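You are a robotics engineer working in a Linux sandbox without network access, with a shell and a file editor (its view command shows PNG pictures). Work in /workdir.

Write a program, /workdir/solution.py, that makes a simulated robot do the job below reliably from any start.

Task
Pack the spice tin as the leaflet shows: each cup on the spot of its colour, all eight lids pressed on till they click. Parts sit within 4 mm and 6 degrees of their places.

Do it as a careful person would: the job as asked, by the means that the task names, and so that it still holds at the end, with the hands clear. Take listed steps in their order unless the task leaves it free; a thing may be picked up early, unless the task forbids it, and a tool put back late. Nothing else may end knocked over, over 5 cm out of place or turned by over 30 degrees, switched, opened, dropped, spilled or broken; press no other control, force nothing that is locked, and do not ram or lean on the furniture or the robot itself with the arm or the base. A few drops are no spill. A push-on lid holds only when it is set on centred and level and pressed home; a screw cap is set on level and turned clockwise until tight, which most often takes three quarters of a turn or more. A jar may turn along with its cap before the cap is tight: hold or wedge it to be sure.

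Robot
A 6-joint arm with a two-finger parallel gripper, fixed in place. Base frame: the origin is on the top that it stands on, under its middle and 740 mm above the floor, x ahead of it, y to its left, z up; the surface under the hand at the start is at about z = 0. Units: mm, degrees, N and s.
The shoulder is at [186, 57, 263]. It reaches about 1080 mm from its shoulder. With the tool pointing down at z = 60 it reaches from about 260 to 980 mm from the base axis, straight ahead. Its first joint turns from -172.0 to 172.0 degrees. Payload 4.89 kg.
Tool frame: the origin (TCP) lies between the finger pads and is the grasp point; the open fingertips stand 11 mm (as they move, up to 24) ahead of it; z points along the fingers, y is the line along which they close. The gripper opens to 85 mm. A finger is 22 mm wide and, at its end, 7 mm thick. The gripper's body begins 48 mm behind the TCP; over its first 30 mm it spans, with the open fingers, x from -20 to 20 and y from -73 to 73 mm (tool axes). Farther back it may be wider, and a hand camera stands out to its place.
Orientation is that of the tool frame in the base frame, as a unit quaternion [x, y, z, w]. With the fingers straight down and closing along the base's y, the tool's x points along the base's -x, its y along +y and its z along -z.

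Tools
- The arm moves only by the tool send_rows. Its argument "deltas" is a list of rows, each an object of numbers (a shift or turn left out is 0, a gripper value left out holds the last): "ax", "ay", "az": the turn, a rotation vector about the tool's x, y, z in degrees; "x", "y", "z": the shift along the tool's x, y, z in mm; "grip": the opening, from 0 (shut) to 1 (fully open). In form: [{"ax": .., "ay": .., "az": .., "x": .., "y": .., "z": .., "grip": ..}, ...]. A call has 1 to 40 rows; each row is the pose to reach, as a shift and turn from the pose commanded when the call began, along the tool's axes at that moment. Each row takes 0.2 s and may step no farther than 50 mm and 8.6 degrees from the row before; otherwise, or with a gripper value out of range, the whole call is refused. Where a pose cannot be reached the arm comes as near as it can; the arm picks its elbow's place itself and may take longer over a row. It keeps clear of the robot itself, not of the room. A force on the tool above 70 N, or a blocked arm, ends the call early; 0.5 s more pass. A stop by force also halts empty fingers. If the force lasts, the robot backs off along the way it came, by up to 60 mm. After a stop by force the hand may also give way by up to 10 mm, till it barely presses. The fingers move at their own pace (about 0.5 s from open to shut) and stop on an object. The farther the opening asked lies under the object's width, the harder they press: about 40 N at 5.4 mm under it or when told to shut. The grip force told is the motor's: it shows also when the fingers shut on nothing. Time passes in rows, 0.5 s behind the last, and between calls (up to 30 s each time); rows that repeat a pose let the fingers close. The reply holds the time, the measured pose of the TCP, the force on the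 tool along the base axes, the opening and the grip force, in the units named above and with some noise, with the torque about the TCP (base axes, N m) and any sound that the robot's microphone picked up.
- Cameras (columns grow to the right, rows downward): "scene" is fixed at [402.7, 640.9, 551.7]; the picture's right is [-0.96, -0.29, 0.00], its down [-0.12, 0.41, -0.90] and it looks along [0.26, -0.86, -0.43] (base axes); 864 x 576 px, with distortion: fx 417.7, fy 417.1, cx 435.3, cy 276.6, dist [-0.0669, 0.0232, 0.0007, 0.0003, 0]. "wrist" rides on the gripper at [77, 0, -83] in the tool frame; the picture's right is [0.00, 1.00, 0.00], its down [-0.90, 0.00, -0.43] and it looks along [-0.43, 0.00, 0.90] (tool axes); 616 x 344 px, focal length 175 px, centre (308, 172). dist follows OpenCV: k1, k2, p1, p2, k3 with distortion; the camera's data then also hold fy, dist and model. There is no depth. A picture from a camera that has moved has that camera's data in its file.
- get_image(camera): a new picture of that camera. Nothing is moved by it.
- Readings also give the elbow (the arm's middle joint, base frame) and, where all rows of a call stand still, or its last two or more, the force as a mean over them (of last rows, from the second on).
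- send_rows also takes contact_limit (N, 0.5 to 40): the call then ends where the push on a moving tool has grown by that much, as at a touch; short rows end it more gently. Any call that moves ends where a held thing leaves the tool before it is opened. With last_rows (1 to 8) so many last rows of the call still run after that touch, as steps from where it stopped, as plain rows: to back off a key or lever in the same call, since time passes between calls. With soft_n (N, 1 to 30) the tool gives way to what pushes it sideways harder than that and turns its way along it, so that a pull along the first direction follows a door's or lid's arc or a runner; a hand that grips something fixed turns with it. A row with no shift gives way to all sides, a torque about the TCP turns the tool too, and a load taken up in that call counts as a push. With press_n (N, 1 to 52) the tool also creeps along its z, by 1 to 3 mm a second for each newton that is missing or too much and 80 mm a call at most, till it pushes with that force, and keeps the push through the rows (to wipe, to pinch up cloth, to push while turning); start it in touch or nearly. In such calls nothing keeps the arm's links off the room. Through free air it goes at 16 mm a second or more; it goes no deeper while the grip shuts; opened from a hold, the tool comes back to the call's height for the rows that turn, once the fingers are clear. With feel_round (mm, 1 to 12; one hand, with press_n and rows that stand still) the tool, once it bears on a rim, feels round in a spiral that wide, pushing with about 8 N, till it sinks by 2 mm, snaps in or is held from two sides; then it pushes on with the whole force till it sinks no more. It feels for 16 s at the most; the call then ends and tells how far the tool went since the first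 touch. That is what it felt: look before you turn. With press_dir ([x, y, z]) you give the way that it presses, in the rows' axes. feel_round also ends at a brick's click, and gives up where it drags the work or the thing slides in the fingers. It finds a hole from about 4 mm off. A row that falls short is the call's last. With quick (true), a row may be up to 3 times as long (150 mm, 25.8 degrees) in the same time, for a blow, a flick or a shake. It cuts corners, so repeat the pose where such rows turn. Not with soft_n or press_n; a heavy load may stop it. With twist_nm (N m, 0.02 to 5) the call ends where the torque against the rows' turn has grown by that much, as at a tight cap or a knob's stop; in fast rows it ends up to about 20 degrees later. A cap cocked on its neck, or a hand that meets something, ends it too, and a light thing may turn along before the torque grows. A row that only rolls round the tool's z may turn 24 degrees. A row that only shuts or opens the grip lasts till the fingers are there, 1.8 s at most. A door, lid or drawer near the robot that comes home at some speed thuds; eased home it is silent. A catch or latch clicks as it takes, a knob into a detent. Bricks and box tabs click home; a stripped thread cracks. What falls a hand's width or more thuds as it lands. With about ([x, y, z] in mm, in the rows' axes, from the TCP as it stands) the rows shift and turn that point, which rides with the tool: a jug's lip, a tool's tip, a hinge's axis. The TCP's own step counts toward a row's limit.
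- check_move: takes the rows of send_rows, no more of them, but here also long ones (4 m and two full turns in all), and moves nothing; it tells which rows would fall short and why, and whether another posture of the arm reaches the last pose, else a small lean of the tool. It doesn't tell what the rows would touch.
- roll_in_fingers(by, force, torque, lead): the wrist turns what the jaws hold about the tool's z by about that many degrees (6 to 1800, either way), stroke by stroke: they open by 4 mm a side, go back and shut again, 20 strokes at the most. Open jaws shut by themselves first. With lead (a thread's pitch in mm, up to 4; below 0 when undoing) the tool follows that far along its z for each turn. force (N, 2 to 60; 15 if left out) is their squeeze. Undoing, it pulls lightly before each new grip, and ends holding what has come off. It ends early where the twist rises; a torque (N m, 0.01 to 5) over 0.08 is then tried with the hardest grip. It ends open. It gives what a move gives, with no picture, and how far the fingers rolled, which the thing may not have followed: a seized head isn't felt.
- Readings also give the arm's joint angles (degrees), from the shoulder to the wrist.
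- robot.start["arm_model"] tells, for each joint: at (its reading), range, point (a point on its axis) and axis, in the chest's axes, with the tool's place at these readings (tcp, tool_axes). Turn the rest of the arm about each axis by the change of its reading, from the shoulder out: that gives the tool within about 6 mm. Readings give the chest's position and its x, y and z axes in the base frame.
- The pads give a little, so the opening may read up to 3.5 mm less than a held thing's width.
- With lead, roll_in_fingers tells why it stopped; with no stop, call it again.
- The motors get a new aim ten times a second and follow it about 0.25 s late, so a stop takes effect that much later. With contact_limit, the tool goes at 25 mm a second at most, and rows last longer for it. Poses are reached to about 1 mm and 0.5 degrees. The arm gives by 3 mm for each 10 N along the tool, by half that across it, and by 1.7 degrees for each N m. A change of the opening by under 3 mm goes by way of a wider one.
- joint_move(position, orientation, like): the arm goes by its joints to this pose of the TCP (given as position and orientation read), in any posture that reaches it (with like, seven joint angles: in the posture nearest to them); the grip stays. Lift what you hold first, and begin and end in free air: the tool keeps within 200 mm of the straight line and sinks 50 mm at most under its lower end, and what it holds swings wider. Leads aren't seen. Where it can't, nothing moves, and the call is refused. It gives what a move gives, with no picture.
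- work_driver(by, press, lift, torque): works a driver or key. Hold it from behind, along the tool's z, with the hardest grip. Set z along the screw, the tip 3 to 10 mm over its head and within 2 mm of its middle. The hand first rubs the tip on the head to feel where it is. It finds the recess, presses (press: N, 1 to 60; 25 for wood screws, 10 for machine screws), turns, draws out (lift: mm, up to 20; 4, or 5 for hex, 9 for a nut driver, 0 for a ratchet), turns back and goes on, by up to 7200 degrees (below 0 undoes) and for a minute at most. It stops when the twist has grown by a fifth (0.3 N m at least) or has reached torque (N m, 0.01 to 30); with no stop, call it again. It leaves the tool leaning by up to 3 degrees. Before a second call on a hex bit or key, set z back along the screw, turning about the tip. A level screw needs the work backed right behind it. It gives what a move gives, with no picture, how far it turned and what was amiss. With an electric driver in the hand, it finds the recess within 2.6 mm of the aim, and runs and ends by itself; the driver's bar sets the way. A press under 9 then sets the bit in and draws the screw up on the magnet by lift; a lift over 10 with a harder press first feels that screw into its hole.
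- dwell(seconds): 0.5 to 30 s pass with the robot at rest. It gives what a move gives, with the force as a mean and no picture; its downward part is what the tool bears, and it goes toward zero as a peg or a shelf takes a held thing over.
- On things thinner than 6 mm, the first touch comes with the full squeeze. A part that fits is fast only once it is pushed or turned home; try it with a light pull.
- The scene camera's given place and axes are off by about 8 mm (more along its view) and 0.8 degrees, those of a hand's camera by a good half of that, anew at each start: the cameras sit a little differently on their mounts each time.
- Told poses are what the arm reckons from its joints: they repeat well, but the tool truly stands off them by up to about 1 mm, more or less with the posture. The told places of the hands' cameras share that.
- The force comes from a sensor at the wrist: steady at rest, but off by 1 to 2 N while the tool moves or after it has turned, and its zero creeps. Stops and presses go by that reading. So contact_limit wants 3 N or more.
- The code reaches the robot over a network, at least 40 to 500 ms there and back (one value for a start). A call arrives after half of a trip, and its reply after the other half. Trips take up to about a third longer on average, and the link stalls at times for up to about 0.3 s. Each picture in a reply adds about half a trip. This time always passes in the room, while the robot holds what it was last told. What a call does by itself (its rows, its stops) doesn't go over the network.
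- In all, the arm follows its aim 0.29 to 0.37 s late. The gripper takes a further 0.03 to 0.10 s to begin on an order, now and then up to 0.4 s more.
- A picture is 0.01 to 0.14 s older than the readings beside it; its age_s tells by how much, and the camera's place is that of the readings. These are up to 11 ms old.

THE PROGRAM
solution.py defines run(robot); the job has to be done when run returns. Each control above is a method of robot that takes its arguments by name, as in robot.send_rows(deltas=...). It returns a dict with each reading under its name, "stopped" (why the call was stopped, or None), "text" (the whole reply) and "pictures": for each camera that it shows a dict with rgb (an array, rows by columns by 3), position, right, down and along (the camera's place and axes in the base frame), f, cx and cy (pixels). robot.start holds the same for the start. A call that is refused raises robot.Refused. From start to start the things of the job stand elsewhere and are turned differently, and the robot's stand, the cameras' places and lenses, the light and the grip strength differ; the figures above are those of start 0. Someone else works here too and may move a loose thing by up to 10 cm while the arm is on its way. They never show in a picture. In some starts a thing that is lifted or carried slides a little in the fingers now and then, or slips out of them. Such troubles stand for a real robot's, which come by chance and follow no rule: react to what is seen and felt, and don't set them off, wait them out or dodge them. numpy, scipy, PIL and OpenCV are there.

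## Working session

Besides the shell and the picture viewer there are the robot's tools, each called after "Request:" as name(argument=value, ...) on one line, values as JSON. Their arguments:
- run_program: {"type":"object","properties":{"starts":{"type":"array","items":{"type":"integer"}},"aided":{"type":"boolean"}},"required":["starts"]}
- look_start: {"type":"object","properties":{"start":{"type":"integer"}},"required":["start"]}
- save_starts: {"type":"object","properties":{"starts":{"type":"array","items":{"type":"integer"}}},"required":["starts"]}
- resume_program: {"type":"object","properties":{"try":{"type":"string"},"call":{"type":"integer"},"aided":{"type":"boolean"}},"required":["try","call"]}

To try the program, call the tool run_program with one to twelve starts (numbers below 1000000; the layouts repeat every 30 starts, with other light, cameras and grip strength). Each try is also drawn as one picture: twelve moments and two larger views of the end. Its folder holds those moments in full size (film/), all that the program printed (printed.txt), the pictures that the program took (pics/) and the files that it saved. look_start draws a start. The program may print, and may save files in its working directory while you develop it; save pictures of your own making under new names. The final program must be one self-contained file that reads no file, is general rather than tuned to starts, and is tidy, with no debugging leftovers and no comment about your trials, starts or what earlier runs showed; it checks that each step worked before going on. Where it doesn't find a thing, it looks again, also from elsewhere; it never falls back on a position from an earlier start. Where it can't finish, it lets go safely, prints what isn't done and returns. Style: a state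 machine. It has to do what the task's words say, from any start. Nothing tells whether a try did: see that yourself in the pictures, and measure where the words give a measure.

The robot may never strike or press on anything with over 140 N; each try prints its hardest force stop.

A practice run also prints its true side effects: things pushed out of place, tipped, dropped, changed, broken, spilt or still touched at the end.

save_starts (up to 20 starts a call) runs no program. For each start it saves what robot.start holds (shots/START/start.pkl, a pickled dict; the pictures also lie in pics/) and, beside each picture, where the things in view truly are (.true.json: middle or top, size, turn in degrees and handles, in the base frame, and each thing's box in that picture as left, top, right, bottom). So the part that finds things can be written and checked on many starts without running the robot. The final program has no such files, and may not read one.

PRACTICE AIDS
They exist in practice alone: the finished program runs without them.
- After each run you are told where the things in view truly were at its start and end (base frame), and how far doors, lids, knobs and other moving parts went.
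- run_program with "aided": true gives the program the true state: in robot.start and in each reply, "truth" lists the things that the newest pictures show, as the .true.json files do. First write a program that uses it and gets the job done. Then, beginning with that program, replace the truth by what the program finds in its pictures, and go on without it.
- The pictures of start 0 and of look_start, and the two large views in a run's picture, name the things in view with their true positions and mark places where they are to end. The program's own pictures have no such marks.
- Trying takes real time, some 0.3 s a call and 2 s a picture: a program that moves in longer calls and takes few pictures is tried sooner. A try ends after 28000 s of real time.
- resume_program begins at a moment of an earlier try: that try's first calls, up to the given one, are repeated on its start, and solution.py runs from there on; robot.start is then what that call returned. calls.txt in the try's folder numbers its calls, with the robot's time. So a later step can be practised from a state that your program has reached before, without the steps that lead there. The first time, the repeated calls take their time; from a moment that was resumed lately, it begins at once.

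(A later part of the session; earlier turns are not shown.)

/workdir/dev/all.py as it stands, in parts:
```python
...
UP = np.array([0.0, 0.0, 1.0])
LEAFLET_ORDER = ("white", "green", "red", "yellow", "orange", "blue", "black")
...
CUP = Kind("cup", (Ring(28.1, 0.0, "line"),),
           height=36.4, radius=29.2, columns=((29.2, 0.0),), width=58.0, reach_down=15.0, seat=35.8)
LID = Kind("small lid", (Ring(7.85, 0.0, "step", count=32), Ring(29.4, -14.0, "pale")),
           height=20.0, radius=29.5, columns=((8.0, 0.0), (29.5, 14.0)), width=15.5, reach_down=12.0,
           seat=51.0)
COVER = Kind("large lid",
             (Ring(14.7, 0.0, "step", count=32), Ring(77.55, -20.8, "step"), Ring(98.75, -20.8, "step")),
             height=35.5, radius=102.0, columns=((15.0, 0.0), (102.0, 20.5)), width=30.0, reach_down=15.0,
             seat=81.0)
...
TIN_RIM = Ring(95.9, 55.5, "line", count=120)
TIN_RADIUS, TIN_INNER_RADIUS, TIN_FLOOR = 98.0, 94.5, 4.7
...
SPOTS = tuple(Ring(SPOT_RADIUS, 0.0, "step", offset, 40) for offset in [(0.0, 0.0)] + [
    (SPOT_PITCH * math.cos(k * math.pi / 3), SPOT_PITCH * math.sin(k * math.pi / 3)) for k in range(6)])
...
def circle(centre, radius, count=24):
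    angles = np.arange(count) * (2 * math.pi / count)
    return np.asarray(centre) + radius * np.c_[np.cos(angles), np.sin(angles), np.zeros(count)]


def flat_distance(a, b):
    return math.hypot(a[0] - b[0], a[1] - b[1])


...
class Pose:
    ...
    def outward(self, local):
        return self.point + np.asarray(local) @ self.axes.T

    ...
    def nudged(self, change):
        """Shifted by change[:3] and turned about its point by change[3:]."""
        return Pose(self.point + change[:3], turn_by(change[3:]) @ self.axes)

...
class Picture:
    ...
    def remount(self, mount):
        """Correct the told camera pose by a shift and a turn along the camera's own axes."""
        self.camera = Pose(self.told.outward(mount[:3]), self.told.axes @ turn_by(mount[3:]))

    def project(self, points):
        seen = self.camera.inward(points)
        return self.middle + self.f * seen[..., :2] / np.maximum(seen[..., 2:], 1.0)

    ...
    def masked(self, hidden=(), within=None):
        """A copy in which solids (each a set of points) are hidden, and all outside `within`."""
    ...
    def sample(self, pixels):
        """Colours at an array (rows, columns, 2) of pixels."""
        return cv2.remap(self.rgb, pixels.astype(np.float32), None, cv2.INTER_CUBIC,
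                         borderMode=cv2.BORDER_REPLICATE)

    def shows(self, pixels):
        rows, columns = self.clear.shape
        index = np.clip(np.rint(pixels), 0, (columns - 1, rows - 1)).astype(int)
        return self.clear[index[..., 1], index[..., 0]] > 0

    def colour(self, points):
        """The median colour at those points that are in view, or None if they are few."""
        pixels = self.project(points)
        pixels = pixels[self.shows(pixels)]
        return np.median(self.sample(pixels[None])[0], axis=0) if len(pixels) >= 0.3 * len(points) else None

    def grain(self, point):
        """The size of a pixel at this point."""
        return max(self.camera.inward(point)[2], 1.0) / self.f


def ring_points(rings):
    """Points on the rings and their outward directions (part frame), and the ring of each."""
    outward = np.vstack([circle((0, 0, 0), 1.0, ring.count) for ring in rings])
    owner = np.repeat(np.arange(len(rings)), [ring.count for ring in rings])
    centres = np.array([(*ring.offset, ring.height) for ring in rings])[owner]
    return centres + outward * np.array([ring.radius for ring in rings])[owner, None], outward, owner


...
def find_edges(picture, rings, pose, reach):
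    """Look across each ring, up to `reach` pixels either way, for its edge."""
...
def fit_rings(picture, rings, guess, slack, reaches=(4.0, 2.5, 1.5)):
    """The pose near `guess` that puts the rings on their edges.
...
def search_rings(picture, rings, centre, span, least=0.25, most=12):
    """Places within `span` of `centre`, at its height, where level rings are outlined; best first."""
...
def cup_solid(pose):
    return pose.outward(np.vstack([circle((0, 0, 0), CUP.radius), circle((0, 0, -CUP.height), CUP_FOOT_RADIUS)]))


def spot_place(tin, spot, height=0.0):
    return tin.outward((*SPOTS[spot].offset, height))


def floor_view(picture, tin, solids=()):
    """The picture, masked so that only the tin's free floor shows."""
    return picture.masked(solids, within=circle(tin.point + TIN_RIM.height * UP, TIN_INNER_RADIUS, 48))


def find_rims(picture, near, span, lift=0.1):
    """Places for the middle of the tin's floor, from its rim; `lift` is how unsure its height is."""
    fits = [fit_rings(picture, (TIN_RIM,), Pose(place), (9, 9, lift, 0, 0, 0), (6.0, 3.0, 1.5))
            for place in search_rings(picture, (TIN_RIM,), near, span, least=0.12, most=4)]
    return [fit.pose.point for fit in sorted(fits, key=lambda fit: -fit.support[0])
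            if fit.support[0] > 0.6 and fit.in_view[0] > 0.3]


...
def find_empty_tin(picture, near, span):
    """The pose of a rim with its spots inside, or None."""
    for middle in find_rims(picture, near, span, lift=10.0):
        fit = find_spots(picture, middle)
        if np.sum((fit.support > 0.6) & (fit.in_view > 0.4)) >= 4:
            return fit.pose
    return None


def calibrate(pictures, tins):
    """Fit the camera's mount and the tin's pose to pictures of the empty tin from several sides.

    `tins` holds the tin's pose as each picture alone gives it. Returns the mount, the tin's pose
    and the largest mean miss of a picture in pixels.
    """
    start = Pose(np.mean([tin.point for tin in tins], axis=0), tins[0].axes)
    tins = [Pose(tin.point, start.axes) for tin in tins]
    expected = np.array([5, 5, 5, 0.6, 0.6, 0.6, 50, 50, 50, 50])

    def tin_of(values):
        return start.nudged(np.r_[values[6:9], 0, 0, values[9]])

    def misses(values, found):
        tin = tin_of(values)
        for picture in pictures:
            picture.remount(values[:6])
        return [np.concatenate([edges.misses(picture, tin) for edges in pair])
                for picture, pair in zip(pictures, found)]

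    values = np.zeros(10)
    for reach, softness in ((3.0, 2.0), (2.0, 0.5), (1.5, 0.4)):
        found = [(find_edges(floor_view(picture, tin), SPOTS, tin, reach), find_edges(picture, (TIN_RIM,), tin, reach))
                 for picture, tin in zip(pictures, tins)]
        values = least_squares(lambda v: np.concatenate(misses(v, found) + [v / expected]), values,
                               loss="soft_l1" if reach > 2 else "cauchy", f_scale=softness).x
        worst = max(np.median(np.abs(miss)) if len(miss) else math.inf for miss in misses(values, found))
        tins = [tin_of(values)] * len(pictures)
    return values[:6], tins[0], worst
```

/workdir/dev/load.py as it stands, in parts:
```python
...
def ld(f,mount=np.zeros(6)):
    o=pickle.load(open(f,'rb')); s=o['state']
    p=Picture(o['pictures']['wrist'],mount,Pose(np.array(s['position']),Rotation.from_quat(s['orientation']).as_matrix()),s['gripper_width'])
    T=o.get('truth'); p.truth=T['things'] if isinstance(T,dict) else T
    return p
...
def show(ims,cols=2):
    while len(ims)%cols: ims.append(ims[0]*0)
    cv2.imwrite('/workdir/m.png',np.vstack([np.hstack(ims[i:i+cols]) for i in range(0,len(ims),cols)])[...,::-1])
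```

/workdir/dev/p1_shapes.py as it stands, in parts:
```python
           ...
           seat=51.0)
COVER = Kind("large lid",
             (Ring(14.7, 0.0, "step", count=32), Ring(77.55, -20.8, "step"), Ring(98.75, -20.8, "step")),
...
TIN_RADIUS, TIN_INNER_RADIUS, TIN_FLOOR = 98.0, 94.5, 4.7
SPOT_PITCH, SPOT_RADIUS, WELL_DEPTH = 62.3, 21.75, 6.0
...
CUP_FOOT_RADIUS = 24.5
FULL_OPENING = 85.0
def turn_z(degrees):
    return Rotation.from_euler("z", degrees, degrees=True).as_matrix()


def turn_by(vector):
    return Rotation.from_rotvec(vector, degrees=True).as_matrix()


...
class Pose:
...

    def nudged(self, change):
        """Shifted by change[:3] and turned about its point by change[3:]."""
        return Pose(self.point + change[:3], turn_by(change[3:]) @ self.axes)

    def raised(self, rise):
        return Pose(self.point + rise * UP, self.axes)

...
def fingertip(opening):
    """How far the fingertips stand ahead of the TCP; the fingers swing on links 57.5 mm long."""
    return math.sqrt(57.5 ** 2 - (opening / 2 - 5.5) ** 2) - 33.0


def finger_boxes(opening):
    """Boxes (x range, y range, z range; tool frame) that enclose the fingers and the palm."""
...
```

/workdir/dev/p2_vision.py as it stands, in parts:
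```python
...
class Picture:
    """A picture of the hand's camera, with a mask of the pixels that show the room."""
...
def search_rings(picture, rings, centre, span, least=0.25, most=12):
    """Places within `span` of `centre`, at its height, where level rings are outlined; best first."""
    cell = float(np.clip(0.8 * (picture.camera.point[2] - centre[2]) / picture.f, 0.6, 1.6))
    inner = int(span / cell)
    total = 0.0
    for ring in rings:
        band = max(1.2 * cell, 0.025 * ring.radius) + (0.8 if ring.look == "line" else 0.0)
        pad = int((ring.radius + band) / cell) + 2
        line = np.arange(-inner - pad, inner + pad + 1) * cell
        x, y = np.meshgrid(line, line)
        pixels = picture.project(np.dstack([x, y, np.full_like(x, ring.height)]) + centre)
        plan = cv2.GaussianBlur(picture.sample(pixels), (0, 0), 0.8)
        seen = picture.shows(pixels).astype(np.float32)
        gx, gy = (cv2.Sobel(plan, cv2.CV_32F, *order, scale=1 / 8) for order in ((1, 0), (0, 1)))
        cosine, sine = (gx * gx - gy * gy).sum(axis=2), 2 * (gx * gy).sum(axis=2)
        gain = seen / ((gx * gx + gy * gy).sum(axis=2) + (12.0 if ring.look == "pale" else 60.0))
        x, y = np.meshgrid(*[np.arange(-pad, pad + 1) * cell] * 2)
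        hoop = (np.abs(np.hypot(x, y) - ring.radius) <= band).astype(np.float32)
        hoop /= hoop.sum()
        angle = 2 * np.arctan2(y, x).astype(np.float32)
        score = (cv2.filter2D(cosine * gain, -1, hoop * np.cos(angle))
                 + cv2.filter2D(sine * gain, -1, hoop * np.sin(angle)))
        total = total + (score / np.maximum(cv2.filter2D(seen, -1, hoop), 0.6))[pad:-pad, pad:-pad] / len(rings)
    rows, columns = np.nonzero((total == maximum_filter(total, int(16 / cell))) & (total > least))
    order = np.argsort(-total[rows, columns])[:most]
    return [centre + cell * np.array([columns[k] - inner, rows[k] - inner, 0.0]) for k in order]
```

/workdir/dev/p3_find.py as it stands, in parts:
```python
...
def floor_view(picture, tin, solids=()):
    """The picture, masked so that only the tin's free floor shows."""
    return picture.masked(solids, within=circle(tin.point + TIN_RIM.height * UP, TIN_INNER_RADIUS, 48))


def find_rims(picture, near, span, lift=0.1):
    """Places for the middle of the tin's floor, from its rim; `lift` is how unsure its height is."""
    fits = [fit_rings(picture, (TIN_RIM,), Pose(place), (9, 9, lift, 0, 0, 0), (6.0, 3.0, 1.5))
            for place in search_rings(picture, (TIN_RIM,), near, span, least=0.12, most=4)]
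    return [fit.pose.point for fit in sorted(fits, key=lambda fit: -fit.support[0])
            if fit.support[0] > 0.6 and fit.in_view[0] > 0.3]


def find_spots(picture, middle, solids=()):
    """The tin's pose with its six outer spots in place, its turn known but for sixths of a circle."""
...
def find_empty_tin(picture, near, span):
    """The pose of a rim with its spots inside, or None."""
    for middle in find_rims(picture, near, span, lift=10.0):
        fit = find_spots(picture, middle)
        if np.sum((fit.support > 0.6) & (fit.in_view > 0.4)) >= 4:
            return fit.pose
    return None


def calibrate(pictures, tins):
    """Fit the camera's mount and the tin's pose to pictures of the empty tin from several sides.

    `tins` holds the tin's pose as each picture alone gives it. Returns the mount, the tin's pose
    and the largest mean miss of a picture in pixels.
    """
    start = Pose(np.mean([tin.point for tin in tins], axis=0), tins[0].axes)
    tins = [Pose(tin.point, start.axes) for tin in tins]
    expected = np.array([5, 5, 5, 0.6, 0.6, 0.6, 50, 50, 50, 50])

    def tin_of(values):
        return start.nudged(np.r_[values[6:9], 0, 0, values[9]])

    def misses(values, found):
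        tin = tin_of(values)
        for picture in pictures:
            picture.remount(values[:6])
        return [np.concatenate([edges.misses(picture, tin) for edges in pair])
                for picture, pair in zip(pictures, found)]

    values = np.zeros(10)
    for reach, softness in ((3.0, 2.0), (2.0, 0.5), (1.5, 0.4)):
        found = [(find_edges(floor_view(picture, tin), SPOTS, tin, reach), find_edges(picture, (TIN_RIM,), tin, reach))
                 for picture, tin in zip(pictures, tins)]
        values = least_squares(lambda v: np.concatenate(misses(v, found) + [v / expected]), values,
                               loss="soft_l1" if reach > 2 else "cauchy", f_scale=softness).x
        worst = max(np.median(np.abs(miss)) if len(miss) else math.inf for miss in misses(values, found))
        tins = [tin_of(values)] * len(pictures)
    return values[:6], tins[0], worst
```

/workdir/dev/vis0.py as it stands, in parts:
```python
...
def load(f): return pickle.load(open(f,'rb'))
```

View /workdir/m.png

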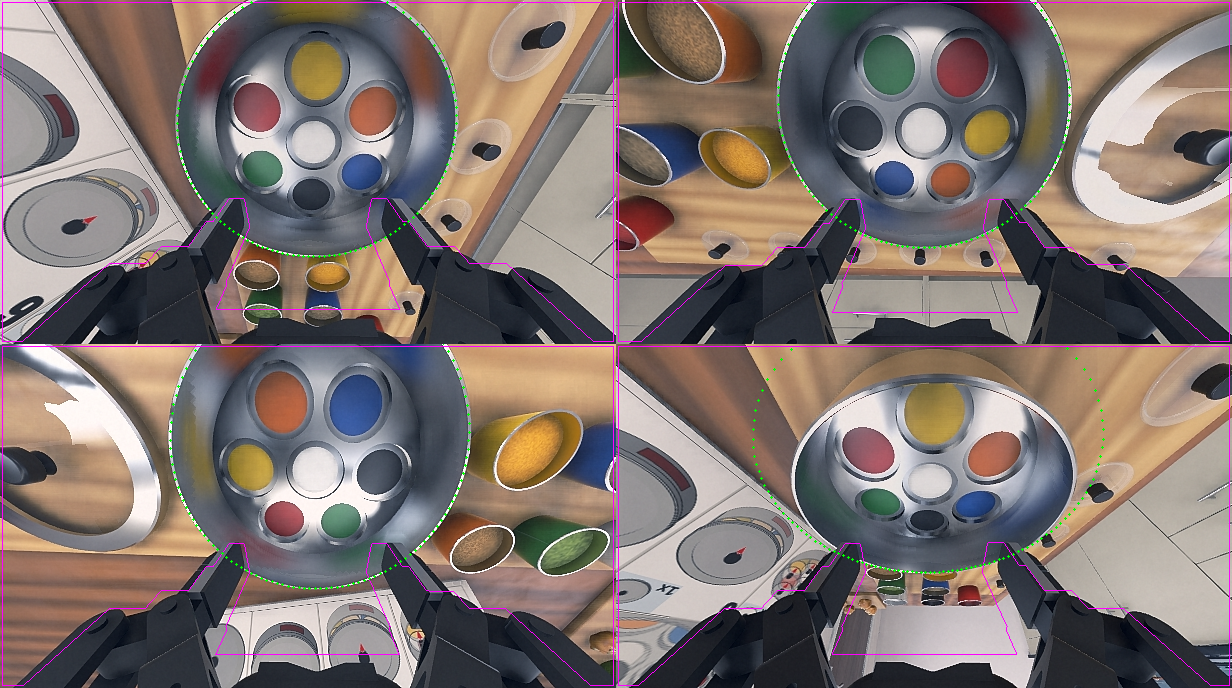

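```bash
cd /workdir; python3 - <<'E'
s=open('dev/p3_find.py').read()
s=s.replace('''    for middle in find_rims(picture, near, span, lift=10.0):
        fit = find_spots(picture, middle)
        if np.sum((fit.support > 0.6) & (fit.in_view > 0.4)) >= 4:
            return fit.pose
    return None
''','''    for rise in (0, 6, -6, 12, -12, 18, -18, 26, -26):
        for middle in find_rims(picture, near + rise * UP, span, lift=10.0):
            fit = find_spots(picture, middle)
            if np.sum((fit.support > 0.6) & (fit.in_view > 0.4)) >= 4:
                return fit.pose
    return None
''')
s=s.replace("np.array([5, 5, 5, 0.6, 0.6, 0.6, 50, 50, 50, 50])","np.array([20, 20, 30, 2, 2, 2, 100, 100, 100, 100])")
open('dev/p3_find.py','w').write(s)
E
cat > dev/t3.py <<'E'
exec(open('dev/load.py').read())
for s in [1,2,4,5,6,7,8,10]:
    ps=[ld(f'runs/007_start{s}/c{k}.pkl') for k in range(13)]
    tt=[t for t in ps[1].truth if t['name']=='spice tin'][0]
    f=find_empty_tin(ps[0],np.array([650,0,10.]),400)
    tins=[find_empty_tin(p,f.point,40) for p in ps[1:6]]
    mount,tin,worst=calibrate(ps[1:6],tins)
    pickle.dump((mount,tin.point,tin.axes),open(f'dev/cal{s}.pkl','wb'))
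    print(s,'mount',mount,'tin',tin.point,'yaw %.2f'%Rotation.from_matrix(tin.axes).as_rotvec(degrees=True)[2],'true',tt['centre'][:2],tt['yaw'],'worst %.2f'%worst)
    P=ps[:6]+[ps[11]]
    for p in P: p.remount(mount)
    found=[(find_edges(floor_view(p,tin),SPOTS,tin,1.5),find_edges(p,(TIN_RIM,),tin,1.5)) for p in P]
    def res(v):
        out=[]
        for p,pair in zip(P,found):
            p.remount(v[:6]); p.f=174.7*(1+v[10]/100)
            for e in pair:
                u=(p.project(tin.nudged(np.r_[v[6:9],0,0,v[9]]).outward(e.local))-p.middle); r2=(u**2).sum(1,keepdims=True)/p.f**2
                out.append(((u*(1+v[11]/100*r2)+p.middle-e.pixels)*e.normals).sum(1))
        return np.concatenate(out)
    v0=np.r_[mount,np.zeros(6)]; m0=np.median(abs(res(v0)))
    r=least_squares(res,v0,loss='cauchy',f_scale=.4); print('    free f,k1 (%):',r.x[10:],'dmount',r.x[:6]-mount,'res %.3f -> %.3f'%(m0,np.median(abs(r.fun))))
E
python3 dev/t3.py
```

```text
1 mount [ 1.2  -6.15 -0.76 -0.11  0.19 -0.08] tin [698.79 -24.52  16.86] yaw -1.12 true [699.0, -24.0] 179.0 worst 0.18
    free f,k1 (%): [0.45 0.03] dmount [ 0.43  0.69 -0.66  0.18 -0.16  0.18] res 0.168 -> 0.129
2 mount [ 4.16 -2.36  0.61 -0.31  0.7  -0.33] tin [700.25 -35.28  16.73] yaw 0.52 true [700.0, -35.0] -180.0 worst 0.23
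    free f,k1 (%): [ 0.3  -0.35] dmount [ 0.75 -0.02 -0.15 -0.01 -0.28  0.33] res 0.199 -> 0.158
4 mount [ -3.08  -1.3  -12.3    0.08   0.09   0.08] tin [700.   -34.8   16.69] yaw 0.08 true [700.0, -35.0] -180.0 worst 0.29
    free f,k1 (%): [-0.03 -0.52] dmount [ 0.18  0.01  0.35 -0.01 -0.08  0.15] res 0.281 -> 0.274
5 mount [-0.05 -1.28  2.6   0.17  0.02  0.4 ] tin [702.82 -26.34  17.07] yaw -0.10 true [703.0, -26.0] -180.0 worst 0.16
    free f,k1 (%): [-0.03 -0.58] dmount [-0.56  0.45  0.37  0.11  0.22 -0.26] res 0.188 -> 0.173
6 mount [ 1.8   1.19 -2.49 -0.14 -0.12  0.06] tin [702.92 -17.16  17.65] yaw -1.10 true [702.0, -17.0] 179.0 worst 0.27
    free f,k1 (%): [-0.09 -0.43] dmount [-0.13  0.06  0.37  0.    0.07 -0.14] res 0.269 -> 0.269
7 mount [ 1.91 -6.33 -4.55 -0.27  0.08 -0.13] tin [699.28 -19.54  17.36] yaw 0.88 true [699.0, -19.0] -179.0 worst 0.18
    free f,k1 (%): [ 0.32 -0.05] dmount [ 0.12  0.43 -0.42  0.11 -0.05  0.14] res 0.157 -> 0.137
8 mount [-1.98 -2.39 -6.2  -0.03  0.2  -0.77] tin [702.63 -29.43  17.42] yaw 2.59 true [702.0, -29.0] -178.0 worst 0.26
    free f,k1 (%): [ 0.21 -0.1 ] dmount [ 0.03  0.43 -0.22  0.11 -0.04  0.16] res 0.239 -> 0.242
10 mount [-1.43  5.8  12.76 -0.13 -0.66  0.1 ] tin [703.44 -27.64  17.07] yaw -2.15 true [703.0, -28.0] 178.0 worst 0.21
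    free f,k1 (%): [ 0.44 -0.17] dmount [-0.12  0.12 -0.41  0.04  0.08 -0.19] res 0.167 -> 0.146
```

```bash
cd /workdir; cat > dev/t4.py <<'E'
exec(open('dev/load.py').read())
rows=[];cols=[]
KN={'cup':CUP,'small':LID,'large':COVER}
for s in [1,2,4,5,6,7,8,10]:
    mount,tp,ta=pickle.load(open(f'dev/cal{s}.pkl','rb')); board=tp[2]-TIN_FLOOR
    T=__import__('json').load(open(f'shots/{s}/pics/000_scene.true.json'))['things']
    for k in range(13):
        p=ld(f'runs/007_start{s}/c{k}.pkl',mount)
        h=p.camera.point[2]
        for key,kind in KN.items():
            c=np.array([*(p.tool.point[:2]),board+kind.height]); span=min(420,1.1*h)
            t0=time.time()
            cands=search_rings(p,kind.rings,c,span,least=0.12,most=14)
            tr=[t for t in T if key in t['name'].split()]
            got=set()
            for rank,x in enumerate(cands):
                f=fit_rings(p,kind.rings,Pose(x),(3,3,.1,0,0,0),(2.5,1.5))
                d=[flat_distance(t['centre'],f.pose.point) for t in tr]; j=int(np.argmin(d)); ok=d[j]<5
                if ok: got.add(j)
                intin=flat_distance(x,tp)<98
                rows.append((s,k,key,ok,d[j],p.grain(x),rank,f.support,f.in_view,intin,f.pose.point))
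                if ok and key=='cup':
                    to=p.camera.point-f.pose.point; a0=math.atan2(to[1],to[0])
                    A,Z=np.meshgrid(a0+np.radians(np.linspace(-50,50,9)),np.linspace(8,30,6)); r=28-Z*.1
                    wall=p.colour(f.pose.point+np.c_[(r*np.cos(A)).ravel(),(r*np.sin(A)).ravel(),-Z.ravel()])
                    inner=p.colour(np.vstack([circle(f.pose.point-[0,0,2],r,12) for r in (4,9,14)]))
                    cols.append((s,k,tr[j]['name'].split()[0],math.degrees(math.atan2(np.hypot(*to[:2]),to[2])),wall,inner))
            for j,t in enumerate(tr):
                x=np.array([*t['centre'][:2],c[2]])
                if j not in got and np.abs(x-c).max()<span-5:
                    vis=np.mean(p.shows(p.project(Pose(x).outward(ring_points(kind.rings)[0]))))
                    if vis>.6: print('missed',s,k,t['name'],t['centre'],'vis %.2f grain %.2f'%(vis,p.grain(x)))
pickle.dump((rows,cols),open('dev/det.pkl','wb'))
for key in KN:
    R=[r for r in rows if r[2]==key]
    good=[r for r in R if r[3] and r[8].min()>.5]; bad=[r for r in R if not r[3] and not r[9] and r[8].min()>.5]
    print(key,len(good),'support pct',np.percentile([r[7] for r in good],[0,2,10,50],axis=0).T,'err',np.percentile([r[4] for r in good],[50,90,100]))
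    for r in sorted(bad,key=lambda r:-r[7].min())[:6]: print('   false',r[0],r[1],r[7],r[8],r[10],'grain %.1f'%r[5])
E
time python3 dev/t4.py | tail -60
```

```text
missed 4 0 white spice cup [1045.0, -100.0, 30.0] vis 1.00 grain 3.15
missed 4 0 blue spice cup [955.0, -10.0, 30.0] vis 1.00 grain 2.93
missed 4 0 small clear lid [970.0, 133.0, 22.0] vis 1.00 grain 3.06
missed 6 0 white spice cup [1046.0, -88.0, 30.0] vis 1.00 grain 3.12
missed 6 0 blue spice cup [957.0, 4.0, 30.0] vis 1.00 grain 2.90
missed 6 0 small clear lid [975.0, 146.0, 22.0] vis 1.00 grain 3.03
missed 8 0 blue spice cup [956.0, 7.0, 30.0] vis 1.00 grain 2.92
missed 8 0 small clear lid [965.0, 150.0, 22.0] vis 1.00 grain 3.02
cup 320 support pct [[0.58 0.71 0.85 1.  ]] err [0.94 2.02 4.59]
   false 1 1 [0.83] [0.66] [ 812.05 -199.     48.55] grain 1.2
   false 1 2 [0.76] [0.52] [621.7  103.41  48.56] grain 1.2
   false 5 2 [0.72] [0.56] [623.46  99.72  48.77] grain 1.2
   false 10 9 [0.7] [0.52] [ 771.65 -199.96   48.77] grain 0.7
   false 2 2 [0.69] [0.55] [777.    92.38  48.42] grain 1.2
   false 8 2 [0.68] [0.53] [775.26 100.69  49.12] grain 1.2
small 275 support pct [[0.19 0.75 0.78 0.91]
 [0.07 0.56 0.72 1.  ]] err [1.36 2.3  4.78]
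   false 1 6 [0.66 0.66] [1. 1.] [967.17  -4.26  32.16] grain 1.8
   false 1 7 [0.66 0.67] [1.  0.7] [ 958.05 -110.7    32.16] grain 0.6
   false 1 1 [0.69 0.64] [1. 1.] [ 894.42 -101.65   32.16] grain 1.5
   false 7 9 [0.7  0.64] [0.72 0.56] [996.02 -92.79  32.66] grain 1.4
   false 2 1 [0.75 0.62] [1. 1.] [ 895.64 -108.42   32.03] grain 1.5
   false 1 0 [0.66 0.61] [1. 1.] [890.22  -8.66  32.16] grain 2.8
large 22 support pct [[0.58 0.59 0.64 0.74]
 [0.87 0.89 0.92 0.97]
 [0.71 0.72 0.79 0.95]] err [1.06 2.05 3.09]
   false 1 0 [0.53 0.53 0.64] [1.   0.56 0.52] [1006.42 -387.31   47.66] grain 3.0
   false 5 5 [0.48 0.39 0.44] [0.78 0.64 0.61] [561.33 121.59  47.88] grain 1.0
   false 5 0 [0.53 0.39 0.41] [1.   0.69 0.64] [ 479.52 -400.19   47.87] grain 1.7
   false 6 5 [0.67 0.37 0.4 ] [0.56 0.55 0.55] [ 820.27 -250.61   48.45] grain 1.0
   false 7 3 [0.41 0.37 0.5 ] [1.   0.81 0.53] [ 741.66 -273.16   48.16] grain 1.5
   false 5 8 [0.67 0.36 0.37] [0.56 0.56 0.59] [ 837.71 -275.99   47.88] grain 1.2
real	2m26.860s
user	2m23.658s
sys	0m9.312s
```

```bash
cd /workdir; cat > dev/t5.py <<'E'
exec(open('dev/load.py').read())
rows,cols=pickle.load(open('dev/det.pkl','rb'))
KN={'cup':CUP,'small':LID,'large':COVER}
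cache={}
def pic(s,k):
    if (s,k) not in cache:
        cache.clear(); cache[s,k]=ld(f'runs/007_start{s}/c{k}.pkl',pickle.load(open(f'dev/cal{s}.pkl','rb'))[0])
    return cache[s,k]
out=[]
for s,k,key,ok,d,g,rank,sup,vis,intin,pt in rows:
    if intin or vis.min()<.5 or sup.min()<.45: continue
    p=pic(s,k)
    if key=='cup':
        def lum(r):
            u=p.project(circle(pt,r,64)); return p.sample(u[None])[0], p.shows(u)
        a,m=lum(28.1); b,m2=lum(28.1-max(2.5,2*g)); m&=m2
        fe=[np.median((a.min(1)-b.min(1))[m]), np.median(a.min(1)[m]),np.median((a.min(1)/a.max(1))[m])]
    else:
        to=p.camera.point-pt; to[2]=0; n=np.linalg.norm(to); to/=n
        r0=KN[key].rings[0].radius
        top=p.colour(np.vstack([circle(pt,r*r0,8) for r in (.3,.6)])); 
        around=p.colour(circle(pt-[0,0,14],r0+14,24))
        if top is None or around is None: continue
        fe=[top.max()/around.max(), top.mean(), (top[0]-top[2])/top.mean()]
    out.append((key,ok,g,sup.min(),fe,s,k,pt,vis.min()))
for key in KN:
    for lo,hi in ((0,1.3),(1.3,2.2),(2.2,9)):
        G=[o for o in out if o[0]==key and lo<o[2]<=hi and o[1]]; B=[o for o in out if o[0]==key and lo<o[2]<=hi and not o[1]]
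        if G: print(key,lo,hi,len(G),'good [min,5,50,95,max]',' | '.join(str(x) for x in np.percentile([[o[3]]+o[4] for o in G],[0,5,50,95,100],axis=0).T))
        for o in sorted(B,key=lambda o:-o[3])[:5]: print('     bad',o[5],o[6],'sup %.2f vis %.2f'%(o[3],o[8]),np.array(o[4]),o[7][:2].round())
for name in LEAFLET_ORDER:
    C=[c for c in cols if c[2]==name and c[4] is not None and c[5] is not None and c[3]>18]
    def ft(c):
        l=np.log(c+8); return [l[0]-l[1],l[1]-l[2],l.mean()]
    F=np.array([ft(c[4])+ft(c[5]) for c in C])
    print(name,len(C),'mean',F.mean(0),'sd',F.std(0))
E
python3 dev/t5.py
```

```text
cup 0 1.3 163 good [min,5,50,95,max] [0.67 0.82 1.   1.   1.  ] | [ 37.01  57.47 120.91 205.81 220.15] | [110.76 139.08 190.53 261.43 276.96] | [0.73 0.83 0.95 0.99 1.  ]
     bad 1 1 sup 0.83 vis 0.66 [ 44.45 171.54   0.98] [ 812. -199.]
     bad 1 2 sup 0.76 vis 0.52 [  3.04 171.03   0.8 ] [622. 103.]
     bad 5 2 sup 0.72 vis 0.56 [  9.8  175.43   0.82] [623. 100.]
     bad 10 9 sup 0.70 vis 0.52 [ 55.38 212.87   0.96] [ 772. -200.]
     bad 2 2 sup 0.69 vis 0.55 [  6.35 170.82   0.78] [777.  92.]
cup 1.3 2.2 109 good [min,5,50,95,max] [0.83 0.92 1.   1.   1.  ] | [  2.3   37.03  89.45 196.87 217.53] | [117.68 125.27 181.39 254.4  273.45] | [0.7  0.81 0.93 0.99 0.99]
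     bad 2 11 sup 0.67 vis 0.84 [12.88 87.16  0.7 ] [847. -90.]
     bad 1 11 sup 0.64 vis 0.69 [ 9.31 81.14  0.7 ] [845. -86.]
     bad 5 11 sup 0.63 vis 0.77 [  9.8  105.87   0.71] [848. -86.]
     bad 6 11 sup 0.62 vis 0.73 [ 24.72 186.95   0.98] [ 749. -195.]
     bad 10 11 sup 0.61 vis 0.89 [13.88 87.56  0.66] [846. -92.]
cup 2.2 9 51 good [min,5,50,95,max] [0.58 0.72 0.91 1.   1.  ] | [  3.87  27.6   51.75 138.88 177.38] | [ 78.19  85.19 121.21 207.06 244.48] | [0.61 0.69 0.89 0.96 0.99]
     bad 4 0 sup 0.58 vis 0.70 [ 57.96 190.51   0.95] [ 958. -362.]
     bad 7 0 sup 0.55 vis 1.00 [  4.84 159.84   0.82] [ 787. -418.]
     bad 10 0 sup 0.51 vis 0.58 [24.31 97.6   0.94] [ 973. -402.]
     bad 7 0 sup 0.48 vis 1.00 [  9.48 126.01   0.84] [ 736. -227.]
     bad 4 0 sup 0.47 vis 1.00 [ 36.96 171.67   0.94] [ 815. -248.]
small 0 1.3 128 good [min,5,50,95,max] [0.56 0.75 0.91 0.96 1.  ] | [0.3  0.33 0.42 0.49 0.54] | [56.53 61.86 72.89 85.8  93.25] | [-0.56 -0.51 -0.33 -0.07 -0.02]
     bad 1 7 sup 0.66 vis 0.70 [  1.2  115.53   0.17] [ 958. -111.]
     bad 7 8 sup 0.58 vis 1.00 [  1.26 112.58   0.4 ] [963. -90.]
     bad 1 7 sup 0.56 vis 1.00 [ 1.09 94.37  0.79] [1068.  100.]
     bad 2 8 sup 0.56 vis 1.00 [  1.19 115.99   0.19] [ 961. -111.]
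     bad 10 5 sup 0.56 vis 0.59 [  1.11 102.89   0.48] [ 887. -108.]
small 1.3 2.2 112 good [min,5,50,95,max] [0.52 0.61 0.88 0.94 0.98] | [0.3  0.33 0.45 0.57 0.73] | [ 51.38  60.09  74.58  99.64 109.38] | [-0.53 -0.44 -0.28 -0.02  0.1 ]
     bad 1 6 sup 0.66 vis 1.00 [  1.25 121.49   0.23] [967.  -4.]
     bad 1 1 sup 0.64 vis 1.00 [  0.95 105.23   0.41] [ 894. -102.]
     bad 7 9 sup 0.64 vis 0.56 [ 0.81 57.32  0.36] [996. -93.]
     bad 2 1 sup 0.62 vis 1.00 [  1.01 117.81   0.38] [ 896. -108.]
     bad 4 6 sup 0.61 vis 0.59 [  1.02 214.89  -0.07] [1071. -105.]
small 2.2 9 31 good [min,5,50,95,max] [0.69 0.75 0.78 0.88 0.88] | [0.29 0.32 0.4  0.52 0.54] | [47.08 49.62 71.95 91.75 95.8 ] | [-0.35 -0.31 -0.18  0.17  0.31]
     bad 1 0 sup 0.61 vis 1.00 [  1.08 113.38   1.  ] [890.  -9.]
     bad 4 11 sup 0.57 vis 0.62 [  1.03 158.95   0.03] [ 917. -113.]
     bad 2 0 sup 0.53 vis 1.00 [  0.99 102.67   0.11] [982. -99.]
     bad 1 0 sup 0.50 vis 1.00 [ 1.02 91.91  0.12] [981. -96.]
     bad 1 11 sup 0.50 vis 0.72 [  1.01 102.24   0.39] [ 894. -104.]
large 0 1.3 15 good [min,5,50,95,max] [0.64 0.65 0.83 0.88 0.88] | [0.35 0.38 0.48 0.59 0.65] | [64.07 66.11 74.68 93.76 99.21] | [-0.5  -0.43 -0.28 -0.07 -0.03]
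large 1.3 2.2 7 good [min,5,50,95,max] [0.58 0.59 0.7  0.73 0.74] | [0.37 0.39 0.46 0.55 0.56] | [55.22 55.41 64.51 73.19 76.09] | [-0.53 -0.5  -0.37 -0.21 -0.15]
     bad 1 0 sup 0.53 vis 0.52 [ 0.51 44.42 -0.41] [1006. -387.]
     bad 10 0 sup 0.50 vis 0.50 [  1.12 116.78   1.04] [ 963. -404.]
white 32 mean [ 0.02 -0.01  4.85 -0.01 -0.01  5.44] sd [0.07 0.04 0.09 0.06 0.04 0.08]
green 35 mean [-0.17  0.28  4.34 -0.2   0.38  4.77] sd [0.16 0.07 0.23 0.07 0.04 0.09]
red 40 mean [ 0.74  0.1   4.21  0.76 -0.06  4.59] sd [0.12 0.05 0.11 0.07 0.04 0.09]
yellow 68 mean [0.1  0.41 4.53 0.28 0.78 4.91] sd [0.09 0.3  0.23 0.12 0.23 0.14]
orange 74 mean [0.35 0.3  4.46 0.2  0.26 4.81] sd [0.16 0.19 0.24 0.06 0.04 0.09]
blue 28 mean [-0.11 -0.24  4.52  0.09  0.14  4.8 ] sd [0.12 0.15 0.34 0.06 0.04 0.09]
black 40 mean [ 0.04  0.06  3.98 -0.04 -0.15  4.31] sd [0.08 0.08 0.18 0.06 0.04 0.09]
```

```bash
cd /workdir; cat > dev/t6.py <<'E'
exec(open('dev/load.py').read())
F={}
for s in [1,2,4,5,6,7,8,10]:
    mount,tp,ta=pickle.load(open(f'dev/cal{s}.pkl','rb')); tin=Pose(tp,ta)
    def ft(c):
        l=np.log(np.maximum(c,0)+8); return np.array([l[0]-l[1],l[1]-l[2],l.mean()])
    cs=[]
    for k in range(1,4):
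        p=ld(f'runs/007_start{s}/c{k}.pkl',mount)
        cs.append([ft(p.colour(np.vstack([circle(spot_place(tin,j),r,12) for r in (6,12,17)]))) for j in range(7)])
    cs=np.median(cs,0); wb=np.r_[cs[0,:2],0]
    for j,n in enumerate(['white','black','blue','orange','yellow','red','green']): F.setdefault('spot '+n,[]).append(cs[j]-wb)
    T=[t for t in __import__('json').load(open(f'shots/{s}/pics/000_scene.true.json'))['things'] if 'cup' in t['name']]
    for k in (1,2,3,6,7,8,9,10):
        p=ld(f'runs/007_start{s}/c{k}.pkl',mount)
        for t in T:
            x=np.array([*t['centre'][:2],tp[2]-TIN_FLOOR+CUP.height])
            if p.grain(x)>2.3: continue
            f=fit_rings(p,CUP.rings,Pose(x),(3,3,.1,0,0,0))
            if f.in_view[0]<.7 or f.support[0]<.75: continue
            x=f.pose.point
            solids=[cup_solid(Pose(np.array([*u['centre'][:2],x[2]]))) for u in T if u is not t and flat_distance(u['centre'],p.camera.point)<flat_distance(x,p.camera.point)]
            if flat_distance(tp,p.camera.point)<flat_distance(x,p.camera.point): solids.append(np.vstack([circle(tp,98),circle(tp+[0,0,56],98)]))
            q=p.masked(solids)
            to=p.camera.point-x; a0=math.atan2(to[1],to[0])
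            A,Z=np.meshgrid(a0+np.radians(np.linspace(-40,40,9)),np.linspace(8,30,6)); r=28-Z*.1
            wall=q.masked([circle(x,30)]).colour(x+np.c_[(r*np.cos(A)).ravel(),(r*np.sin(A)).ravel(),-Z.ravel()])
            inner=q.colour(np.vstack([circle(x-[0,0,2],r,12) for r in (4,9,14)]))
            n=t['name'].split()[0]
            if wall is not None: F.setdefault('wall '+n,[]).append(ft(wall)-wb)
            if inner is not None: F.setdefault('in '+n,[]).append(ft(inner)-wb)
for k in sorted(F): print(k,len(F[k]),np.mean(F[k],0),np.std(F[k],0))
E
python3 dev/t6.py
```

```text
in black 30 [-0.04 -0.14  4.34] [0.01 0.01 0.06]
in blue 33 [0.09 0.15 4.82] [0.01 0.01 0.07]
in green 27 [-0.19  0.4   4.81] [0.01 0.01 0.06]
in orange 55 [0.2  0.27 4.83] [0.01 0.01 0.07]
in red 24 [ 0.76 -0.05  4.62] [0.03 0.01 0.07]
in white 18 [-0.01 -0.    5.49] [0.01 0.01 0.06]
in yellow 41 [0.3  0.86 4.96] [0.01 0.02 0.07]
spot black 8 [-0.12 -0.14  4.35] [0.01 0.01 0.1 ]
spot blue 8 [-0.4  -0.5   4.61] [0.01 0.01 0.08]
spot green 8 [-0.42  0.17  4.75] [0.01 0.01 0.05]
spot orange 8 [0.54 0.38 4.73] [0.01 0.01 0.07]
spot red 8 [ 0.63 -0.1   4.64] [0.02 0.01 0.05]
spot white 8 [0.   0.   5.47] [0.   0.   0.06]
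spot yellow 8 [0.15 0.78 4.85] [0.01 0.03 0.07]
wall black 30 [0.06 0.07 3.99] [0.03 0.06 0.12]
wall blue 24 [-0.18 -0.33  4.32] [0.15 0.14 0.19]
wall green 26 [-0.19  0.32  4.31] [0.17 0.03 0.21]
wall orange 48 [0.46 0.41 4.33] [0.06 0.06 0.16]
wall red 24 [0.76 0.11 4.22] [0.11 0.04 0.09]
wall white 19 [ 0.   -0.01  4.87] [0.01 0.01 0.06]
wall yellow 24 [0.14 0.63 4.4 ] [0.01 0.12 0.13]
```

```bash
cd /workdir; python3 - <<'E'
s=open('dev/p2_vision.py').read()
s=s.replace("/ picture.f, 0.6, 1.6))","/ picture.f, 0.8, 1.6))")
open('dev/p2_vision.py','w').write(s)
E
cat > dev/p3_find.py <<'E'


# ---------------------------------------------------------------------------------------------
# Colours
# ---------------------------------------------------------------------------------------------

# Shades (log red/green, log green/blue, log brightness) against the tin's white spot, in the
# leaflet's order: of the spots, of the cups' walls and of the spices in them.
SPOT_SHADES = np.array([(0.0, 0.0, 0.0), (-0.42, 0.17, -0.7), (0.63, -0.1, -0.8), (0.15, 0.78, -0.6),
                        (0.54, 0.38, -0.75), (-0.4, -0.5, -0.85), (-0.12, -0.14, -1.1)])
WALL_SHADES = np.array([(0.0, 0.0, -0.6), (-0.2, 0.32, -1.15), (0.76, 0.11, -1.25), (0.14, 0.63, -1.05),
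                        (0.46, 0.41, -1.15), (-0.18, -0.33, -1.15), (0.06, 0.07, -1.5)])
SPICE_SHADES = np.array([(0.0, 0.0, 0.0), (-0.19, 0.4, -0.65), (0.76, -0.05, -0.85), (0.3, 0.86, -0.5),
                         (0.2, 0.27, -0.65), (0.09, 0.15, -0.65), (-0.04, -0.14, -1.15)])


def shade(colour):
    red, green, blue = np.log(np.maximum(colour, 0.0) + 8.0)
    return np.array([red - green, green - blue, (red + green + blue) / 3])


def shade_costs(colour, white, shades):
    """How far a colour is from each of the shades. Brightness counts for little."""
    return np.linalg.norm((shade(colour) - white - shades) * (1.0, 1.0, 0.3), axis=1)


def disc(centre, radius):
    return np.vstack([circle(centre, radius * share, 12) for share in (0.3, 0.65, 1.0)])


def cup_colour_costs(picture, rim, white):
    """How far a cup is from each colour, by its spice and by the wall that faces the camera."""
    spice = picture.colour(disc(rim - 2 * UP, 14.0))
    if spice is None:
        return None
    costs = shade_costs(spice, white, SPICE_SHADES)
    toward = picture.camera.point - rim
    angle, depth = np.meshgrid(math.atan2(toward[1], toward[0]) + np.linspace(-0.7, 0.7, 9), np.linspace(8, 24, 5))
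    radius = 28.0 - 0.1 * depth
    wall = picture.masked([circle(rim, CUP.radius + 1)]).colour(
        rim + np.dstack([radius * np.cos(angle), radius * np.sin(angle), -depth]).reshape(-1, 3))
    if wall is not None:
        by_wall = shade_costs(wall, white, WALL_SHADES)
        costs = costs + 0.25 * (by_wall - by_wall.min())
    return costs


def name_spots(pictures, tin):
    """The white spot's shade, and the number of the spot of each colour."""
    seen = [[floor_view(picture, tin).colour(disc(spot_place(tin, spot), 16.0)) for picture in pictures]
            for spot in range(len(SPOTS))]
    colours = [np.median([colour for colour in row if colour is not None], axis=0) for row in seen]
    white = shade(max(colours, key=np.min))
    spots, names = linear_sum_assignment([shade_costs(colour, white, SPOT_SHADES) for colour in colours])
    return white, {LEAFLET_ORDER[name]: int(spot) for spot, name in zip(spots, names)}


# ---------------------------------------------------------------------------------------------
# Finding the tin and the parts
# ---------------------------------------------------------------------------------------------

def solid(kind, pose):
    """Points whose hull holds the part."""
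    if kind is CUP:
        return pose.outward(np.vstack([circle((0, 0, 0), CUP.radius), circle((0, 0, -CUP.height), CUP_FOOT_RADIUS)]))
    radius, depth = kind.columns[0][0], kind.columns[1][1]
    return pose.outward(np.vstack([circle((0, 0, 0), radius), circle((0, 0, -depth), radius)]))


def tin_solid(tin):
    return np.vstack([circle(tin.point + height * UP, TIN_RADIUS, 48) for height in (-TIN_FLOOR, TIN_RIM.height)])


def spot_place(tin, spot, height=0.0):
    return tin.outward((*SPOTS[spot].offset, height))


def floor_view(picture, tin, solids=()):
    """The picture, masked so that only the tin's free floor shows."""
    return picture.masked(solids, within=circle(tin.point + TIN_RIM.height * UP, TIN_INNER_RADIUS, 48))


def find_rims(picture, near, span, lift=0.1):
    """Places for the middle of the tin's floor, from its rim; `lift` is how unsure its height is."""
    fits = [fit_rings(picture, (TIN_RIM,), Pose(place), (9, 9, lift, 0, 0, 0), (6.0, 3.0, 1.5))
            for place in search_rings(picture, (TIN_RIM,), near, span, least=0.12, most=4)]
    return [fit.pose.point for fit in sorted(fits, key=lambda fit: -fit.support[0])
            if fit.support[0] > 0.7 and fit.in_view[0] > 0.4]


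def wheel_turn(picture, middle, with_cups):
    """The turn of the six outer places, but for sixths of a circle; None if too few are seen."""
    places = search_rings(floor_view(picture, Pose(middle)), SPOTS[:1], middle, SPOT_PITCH + 6, most=7)
    if with_cups:
        places += search_rings(picture, CUP.rings, middle + CUP.seat * UP, SPOT_PITCH + 6, least=0.3, most=7)
    angles = np.array([math.atan2(place[1] - middle[1], place[0] - middle[0]) for place in places
                       if abs(flat_distance(place, middle) - SPOT_PITCH) < 5.0])
    wheel = np.exp(6j * angles).sum()
    return math.degrees(np.angle(wheel)) / 6 if abs(wheel) > 2.2 else None


def find_empty_tin(picture, near, span):
    """The pose of a rim with its spots inside, or None."""
    for rise in (0, 6, -6, 12, -12, 18, -18, 26, -26):
        for middle in find_rims(picture, near + rise * UP, span, lift=10.0):
            turn = wheel_turn(picture, middle, with_cups=False)
            if turn is None:
                continue
            fit = fit_rings(floor_view(picture, Pose(middle)), SPOTS, Pose(middle, turn_z(turn)), (3, 3, 3, 0, 0, 5))
            if np.sum((fit.support > 0.6) & (fit.in_view > 0.4)) >= 4:
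                return fit.pose
    return None


def calibrate(pictures, tins):
    """Fit the camera's mount and the tin's pose to pictures of the empty tin from several sides.

    `tins` holds the tin's pose as each picture alone gives it. Returns the mount, the tin's pose
    and the largest median miss of a picture in pixels.
    """
    start = Pose(np.mean([tin.point for tin in tins], axis=0), tins[0].axes)
    slack = np.array([20, 20, 30, 2, 2, 2, 100, 100, 100, 100])

    def tin_of(values):
        return start.nudged(np.r_[values[6:9], 0, 0, values[9]])

    def misses(values, found):
        tin = tin_of(values)
        for picture in pictures:
            picture.remount(values[:6])
        return [np.concatenate([edges.misses(picture, tin) for edges in pair])
                for picture, pair in zip(pictures, found)]

    tins = [Pose(tin.point, start.axes) for tin in tins]
    values, worst = np.zeros(10), math.inf
    for reach, loss, softness in ((3.0, "soft_l1", 2.0), (2.0, "cauchy", 0.5), (1.5, "cauchy", 0.4)):
        found = [(find_edges(floor_view(picture, tin), SPOTS, tin, reach), find_edges(picture, (TIN_RIM,), tin, reach))
                 for picture, tin in zip(pictures, tins)]
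        values = least_squares(lambda trial: np.concatenate(misses(trial, found) + [trial / slack]), values,
                               loss=loss, f_scale=softness).x
        worst = max(np.median(np.abs(miss)) if len(miss) else math.inf for miss in misses(values, found))
        tins = [tin_of(values)] * len(pictures)
    return values[:6], tins[0], worst


def knob_is_dark(picture, kind, pose):
    radius, depth = kind.columns[0][0], kind.columns[1][1]
    top = picture.colour(pose.outward(disc((0, 0, 0), 0.6 * radius)))
    around = picture.colour(pose.outward(circle((0, 0, -depth), radius + 14)))
    return top is not None and around is not None and top.max() < 0.75 * around.max()


def is_part(picture, kind, fit):
    """Whether a fit shows a part of this kind for sure."""
    if kind is CUP:
        return fit.support[0] > 0.77 and fit.in_view[0] > 0.68
    return fit.support.min() > 0.55 and fit.in_view.min() > 0.45 and knob_is_dark(picture, kind, fit.pose)


def find_standing(picture, kind, near, span):
    """The poses of the parts of a kind that stand level, with their tops at the height of `near`."""
    fits = [fit_rings(picture, kind.rings, Pose(place), (3, 3, 0.1, 0, 0, 0), (2.5, 1.5))
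            for place in search_rings(picture, kind.rings, near, span, least=0.14, most=4 if kind is COVER else 14)]
    return [fit.pose for fit in fits if is_part(picture, kind, fit)]


def best_outline(picture, rings, poses_points, poses_axes, costs):
    """Among many poses (points and axes), the number of the one whose rings lie best on edges."""
    local, outward, owner = ring_points([replace(ring, count=max(ring.count * 3 // 4, 32)) for ring in rings])
    centre = poses_points[:, None] + np.einsum("nij,kj->nki", poses_axes, local)
    pixels = picture.project(centre)
    along = picture.project(centre + np.einsum("nij,kj->nki", poses_axes, 0.1 * np.cross(UP, outward))) - pixels
    normals = np.dstack([-along[..., 1], along[..., 0]]) / (np.linalg.norm(along, axis=2)[..., None] + 1e-9)
    normals *= np.sign(np.sum(normals * (pixels - pixels.mean(axis=1, keepdims=True)), axis=2))[..., None]
    inside, on, outside = (picture.sample(pixels + k * normals) for k in (-1.3, 0.0, 1.3))
    evidence = np.zeros(pixels.shape[:2])
    for k, ring in enumerate(rings):
        at = (slice(None), owner == k)
        if ring.look == "line":
            evidence[at] = np.tanh((2 * on[at].min(2) - inside[at].min(2) - outside[at].min(2)) / 50)
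        elif ring.look == "pale":
            evidence[at] = np.tanh((inside[at][..., 2] - outside[at][..., 2]) / 12)
        else:
            evidence[at] = np.tanh(np.linalg.norm(inside[at] - outside[at], axis=2) / 40)
    seen = picture.shows(pixels)
    scores = (evidence * seen).sum(axis=1) / np.maximum(seen.sum(axis=1), 0.35 * len(local))
    return int(np.argmax(scores - costs))


def find_held(picture, kind, hold):
    """A fit of the part between the fingers, which may have slid from `hold` (tool frame)."""
    guess = picture.tool.compose(hold)
    forward, across, down = picture.tool.axes.T
    grid = np.array(list(itertools.product(np.arange(-8, 8.1, 0.8), np.arange(-4, 12.1, 0.8), np.arange(-15, 15.1, 1.5))))
    points = guess.point + grid[:, :1] * forward + grid[:, 1:2] * down
    axes = turn_by(grid[:, 2:] * across) @ guess.axes
    best = best_outline(picture, kind.rings, points, axes, 0.02 * np.linalg.norm(grid / (5, 5, 8), axis=1))
    return fit_rings(picture, kind.rings, Pose(points[best], axes[best]), (1, 1, 1, 1, 1, 1), (2.0, 1.5))
E
python3 - <<'E'
s=open('/workdir/dev/p1_shapes.py').read()
s=s.replace('''    def nudged(self, change):''','''    def compose(self, inner):
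        """The pose that `inner`, given in this pose's frame, has outside it."""
        return Pose(self.outward(inner.point), self.axes @ inner.axes)

    def relative(self, other):
        """The pose that `other` has in this pose's frame."""
        return Pose(self.inward(other.point), self.axes.T @ other.axes)

    def nudged(self, change):''')
open('/workdir/dev/p1_shapes.py','w').write(s)
E
cat > dev/p4_arm.py <<'E'


# ---------------------------------------------------------------------------------------------
# The arm
# ---------------------------------------------------------------------------------------------

FINGERS_DOWN = np.diag([-1.0, 1.0, -1.0])
WIDEST_HEADING = 150


def tool_axes(heading, lean=0.0):
    """Fingers down and the camera behind them, seen along `heading`; `lean` swings the fingers ahead."""
    return turn_z(heading) @ turn_by((0.0, -lean, 0.0)) @ FINGERS_DOWN


def heading_of(axes):
    return math.degrees(math.atan2(-axes[0, 1], axes[1, 1]))


def between(start, goal, share):
    """A pose on the way from start to goal; the heading never passes behind the wrist's limits."""
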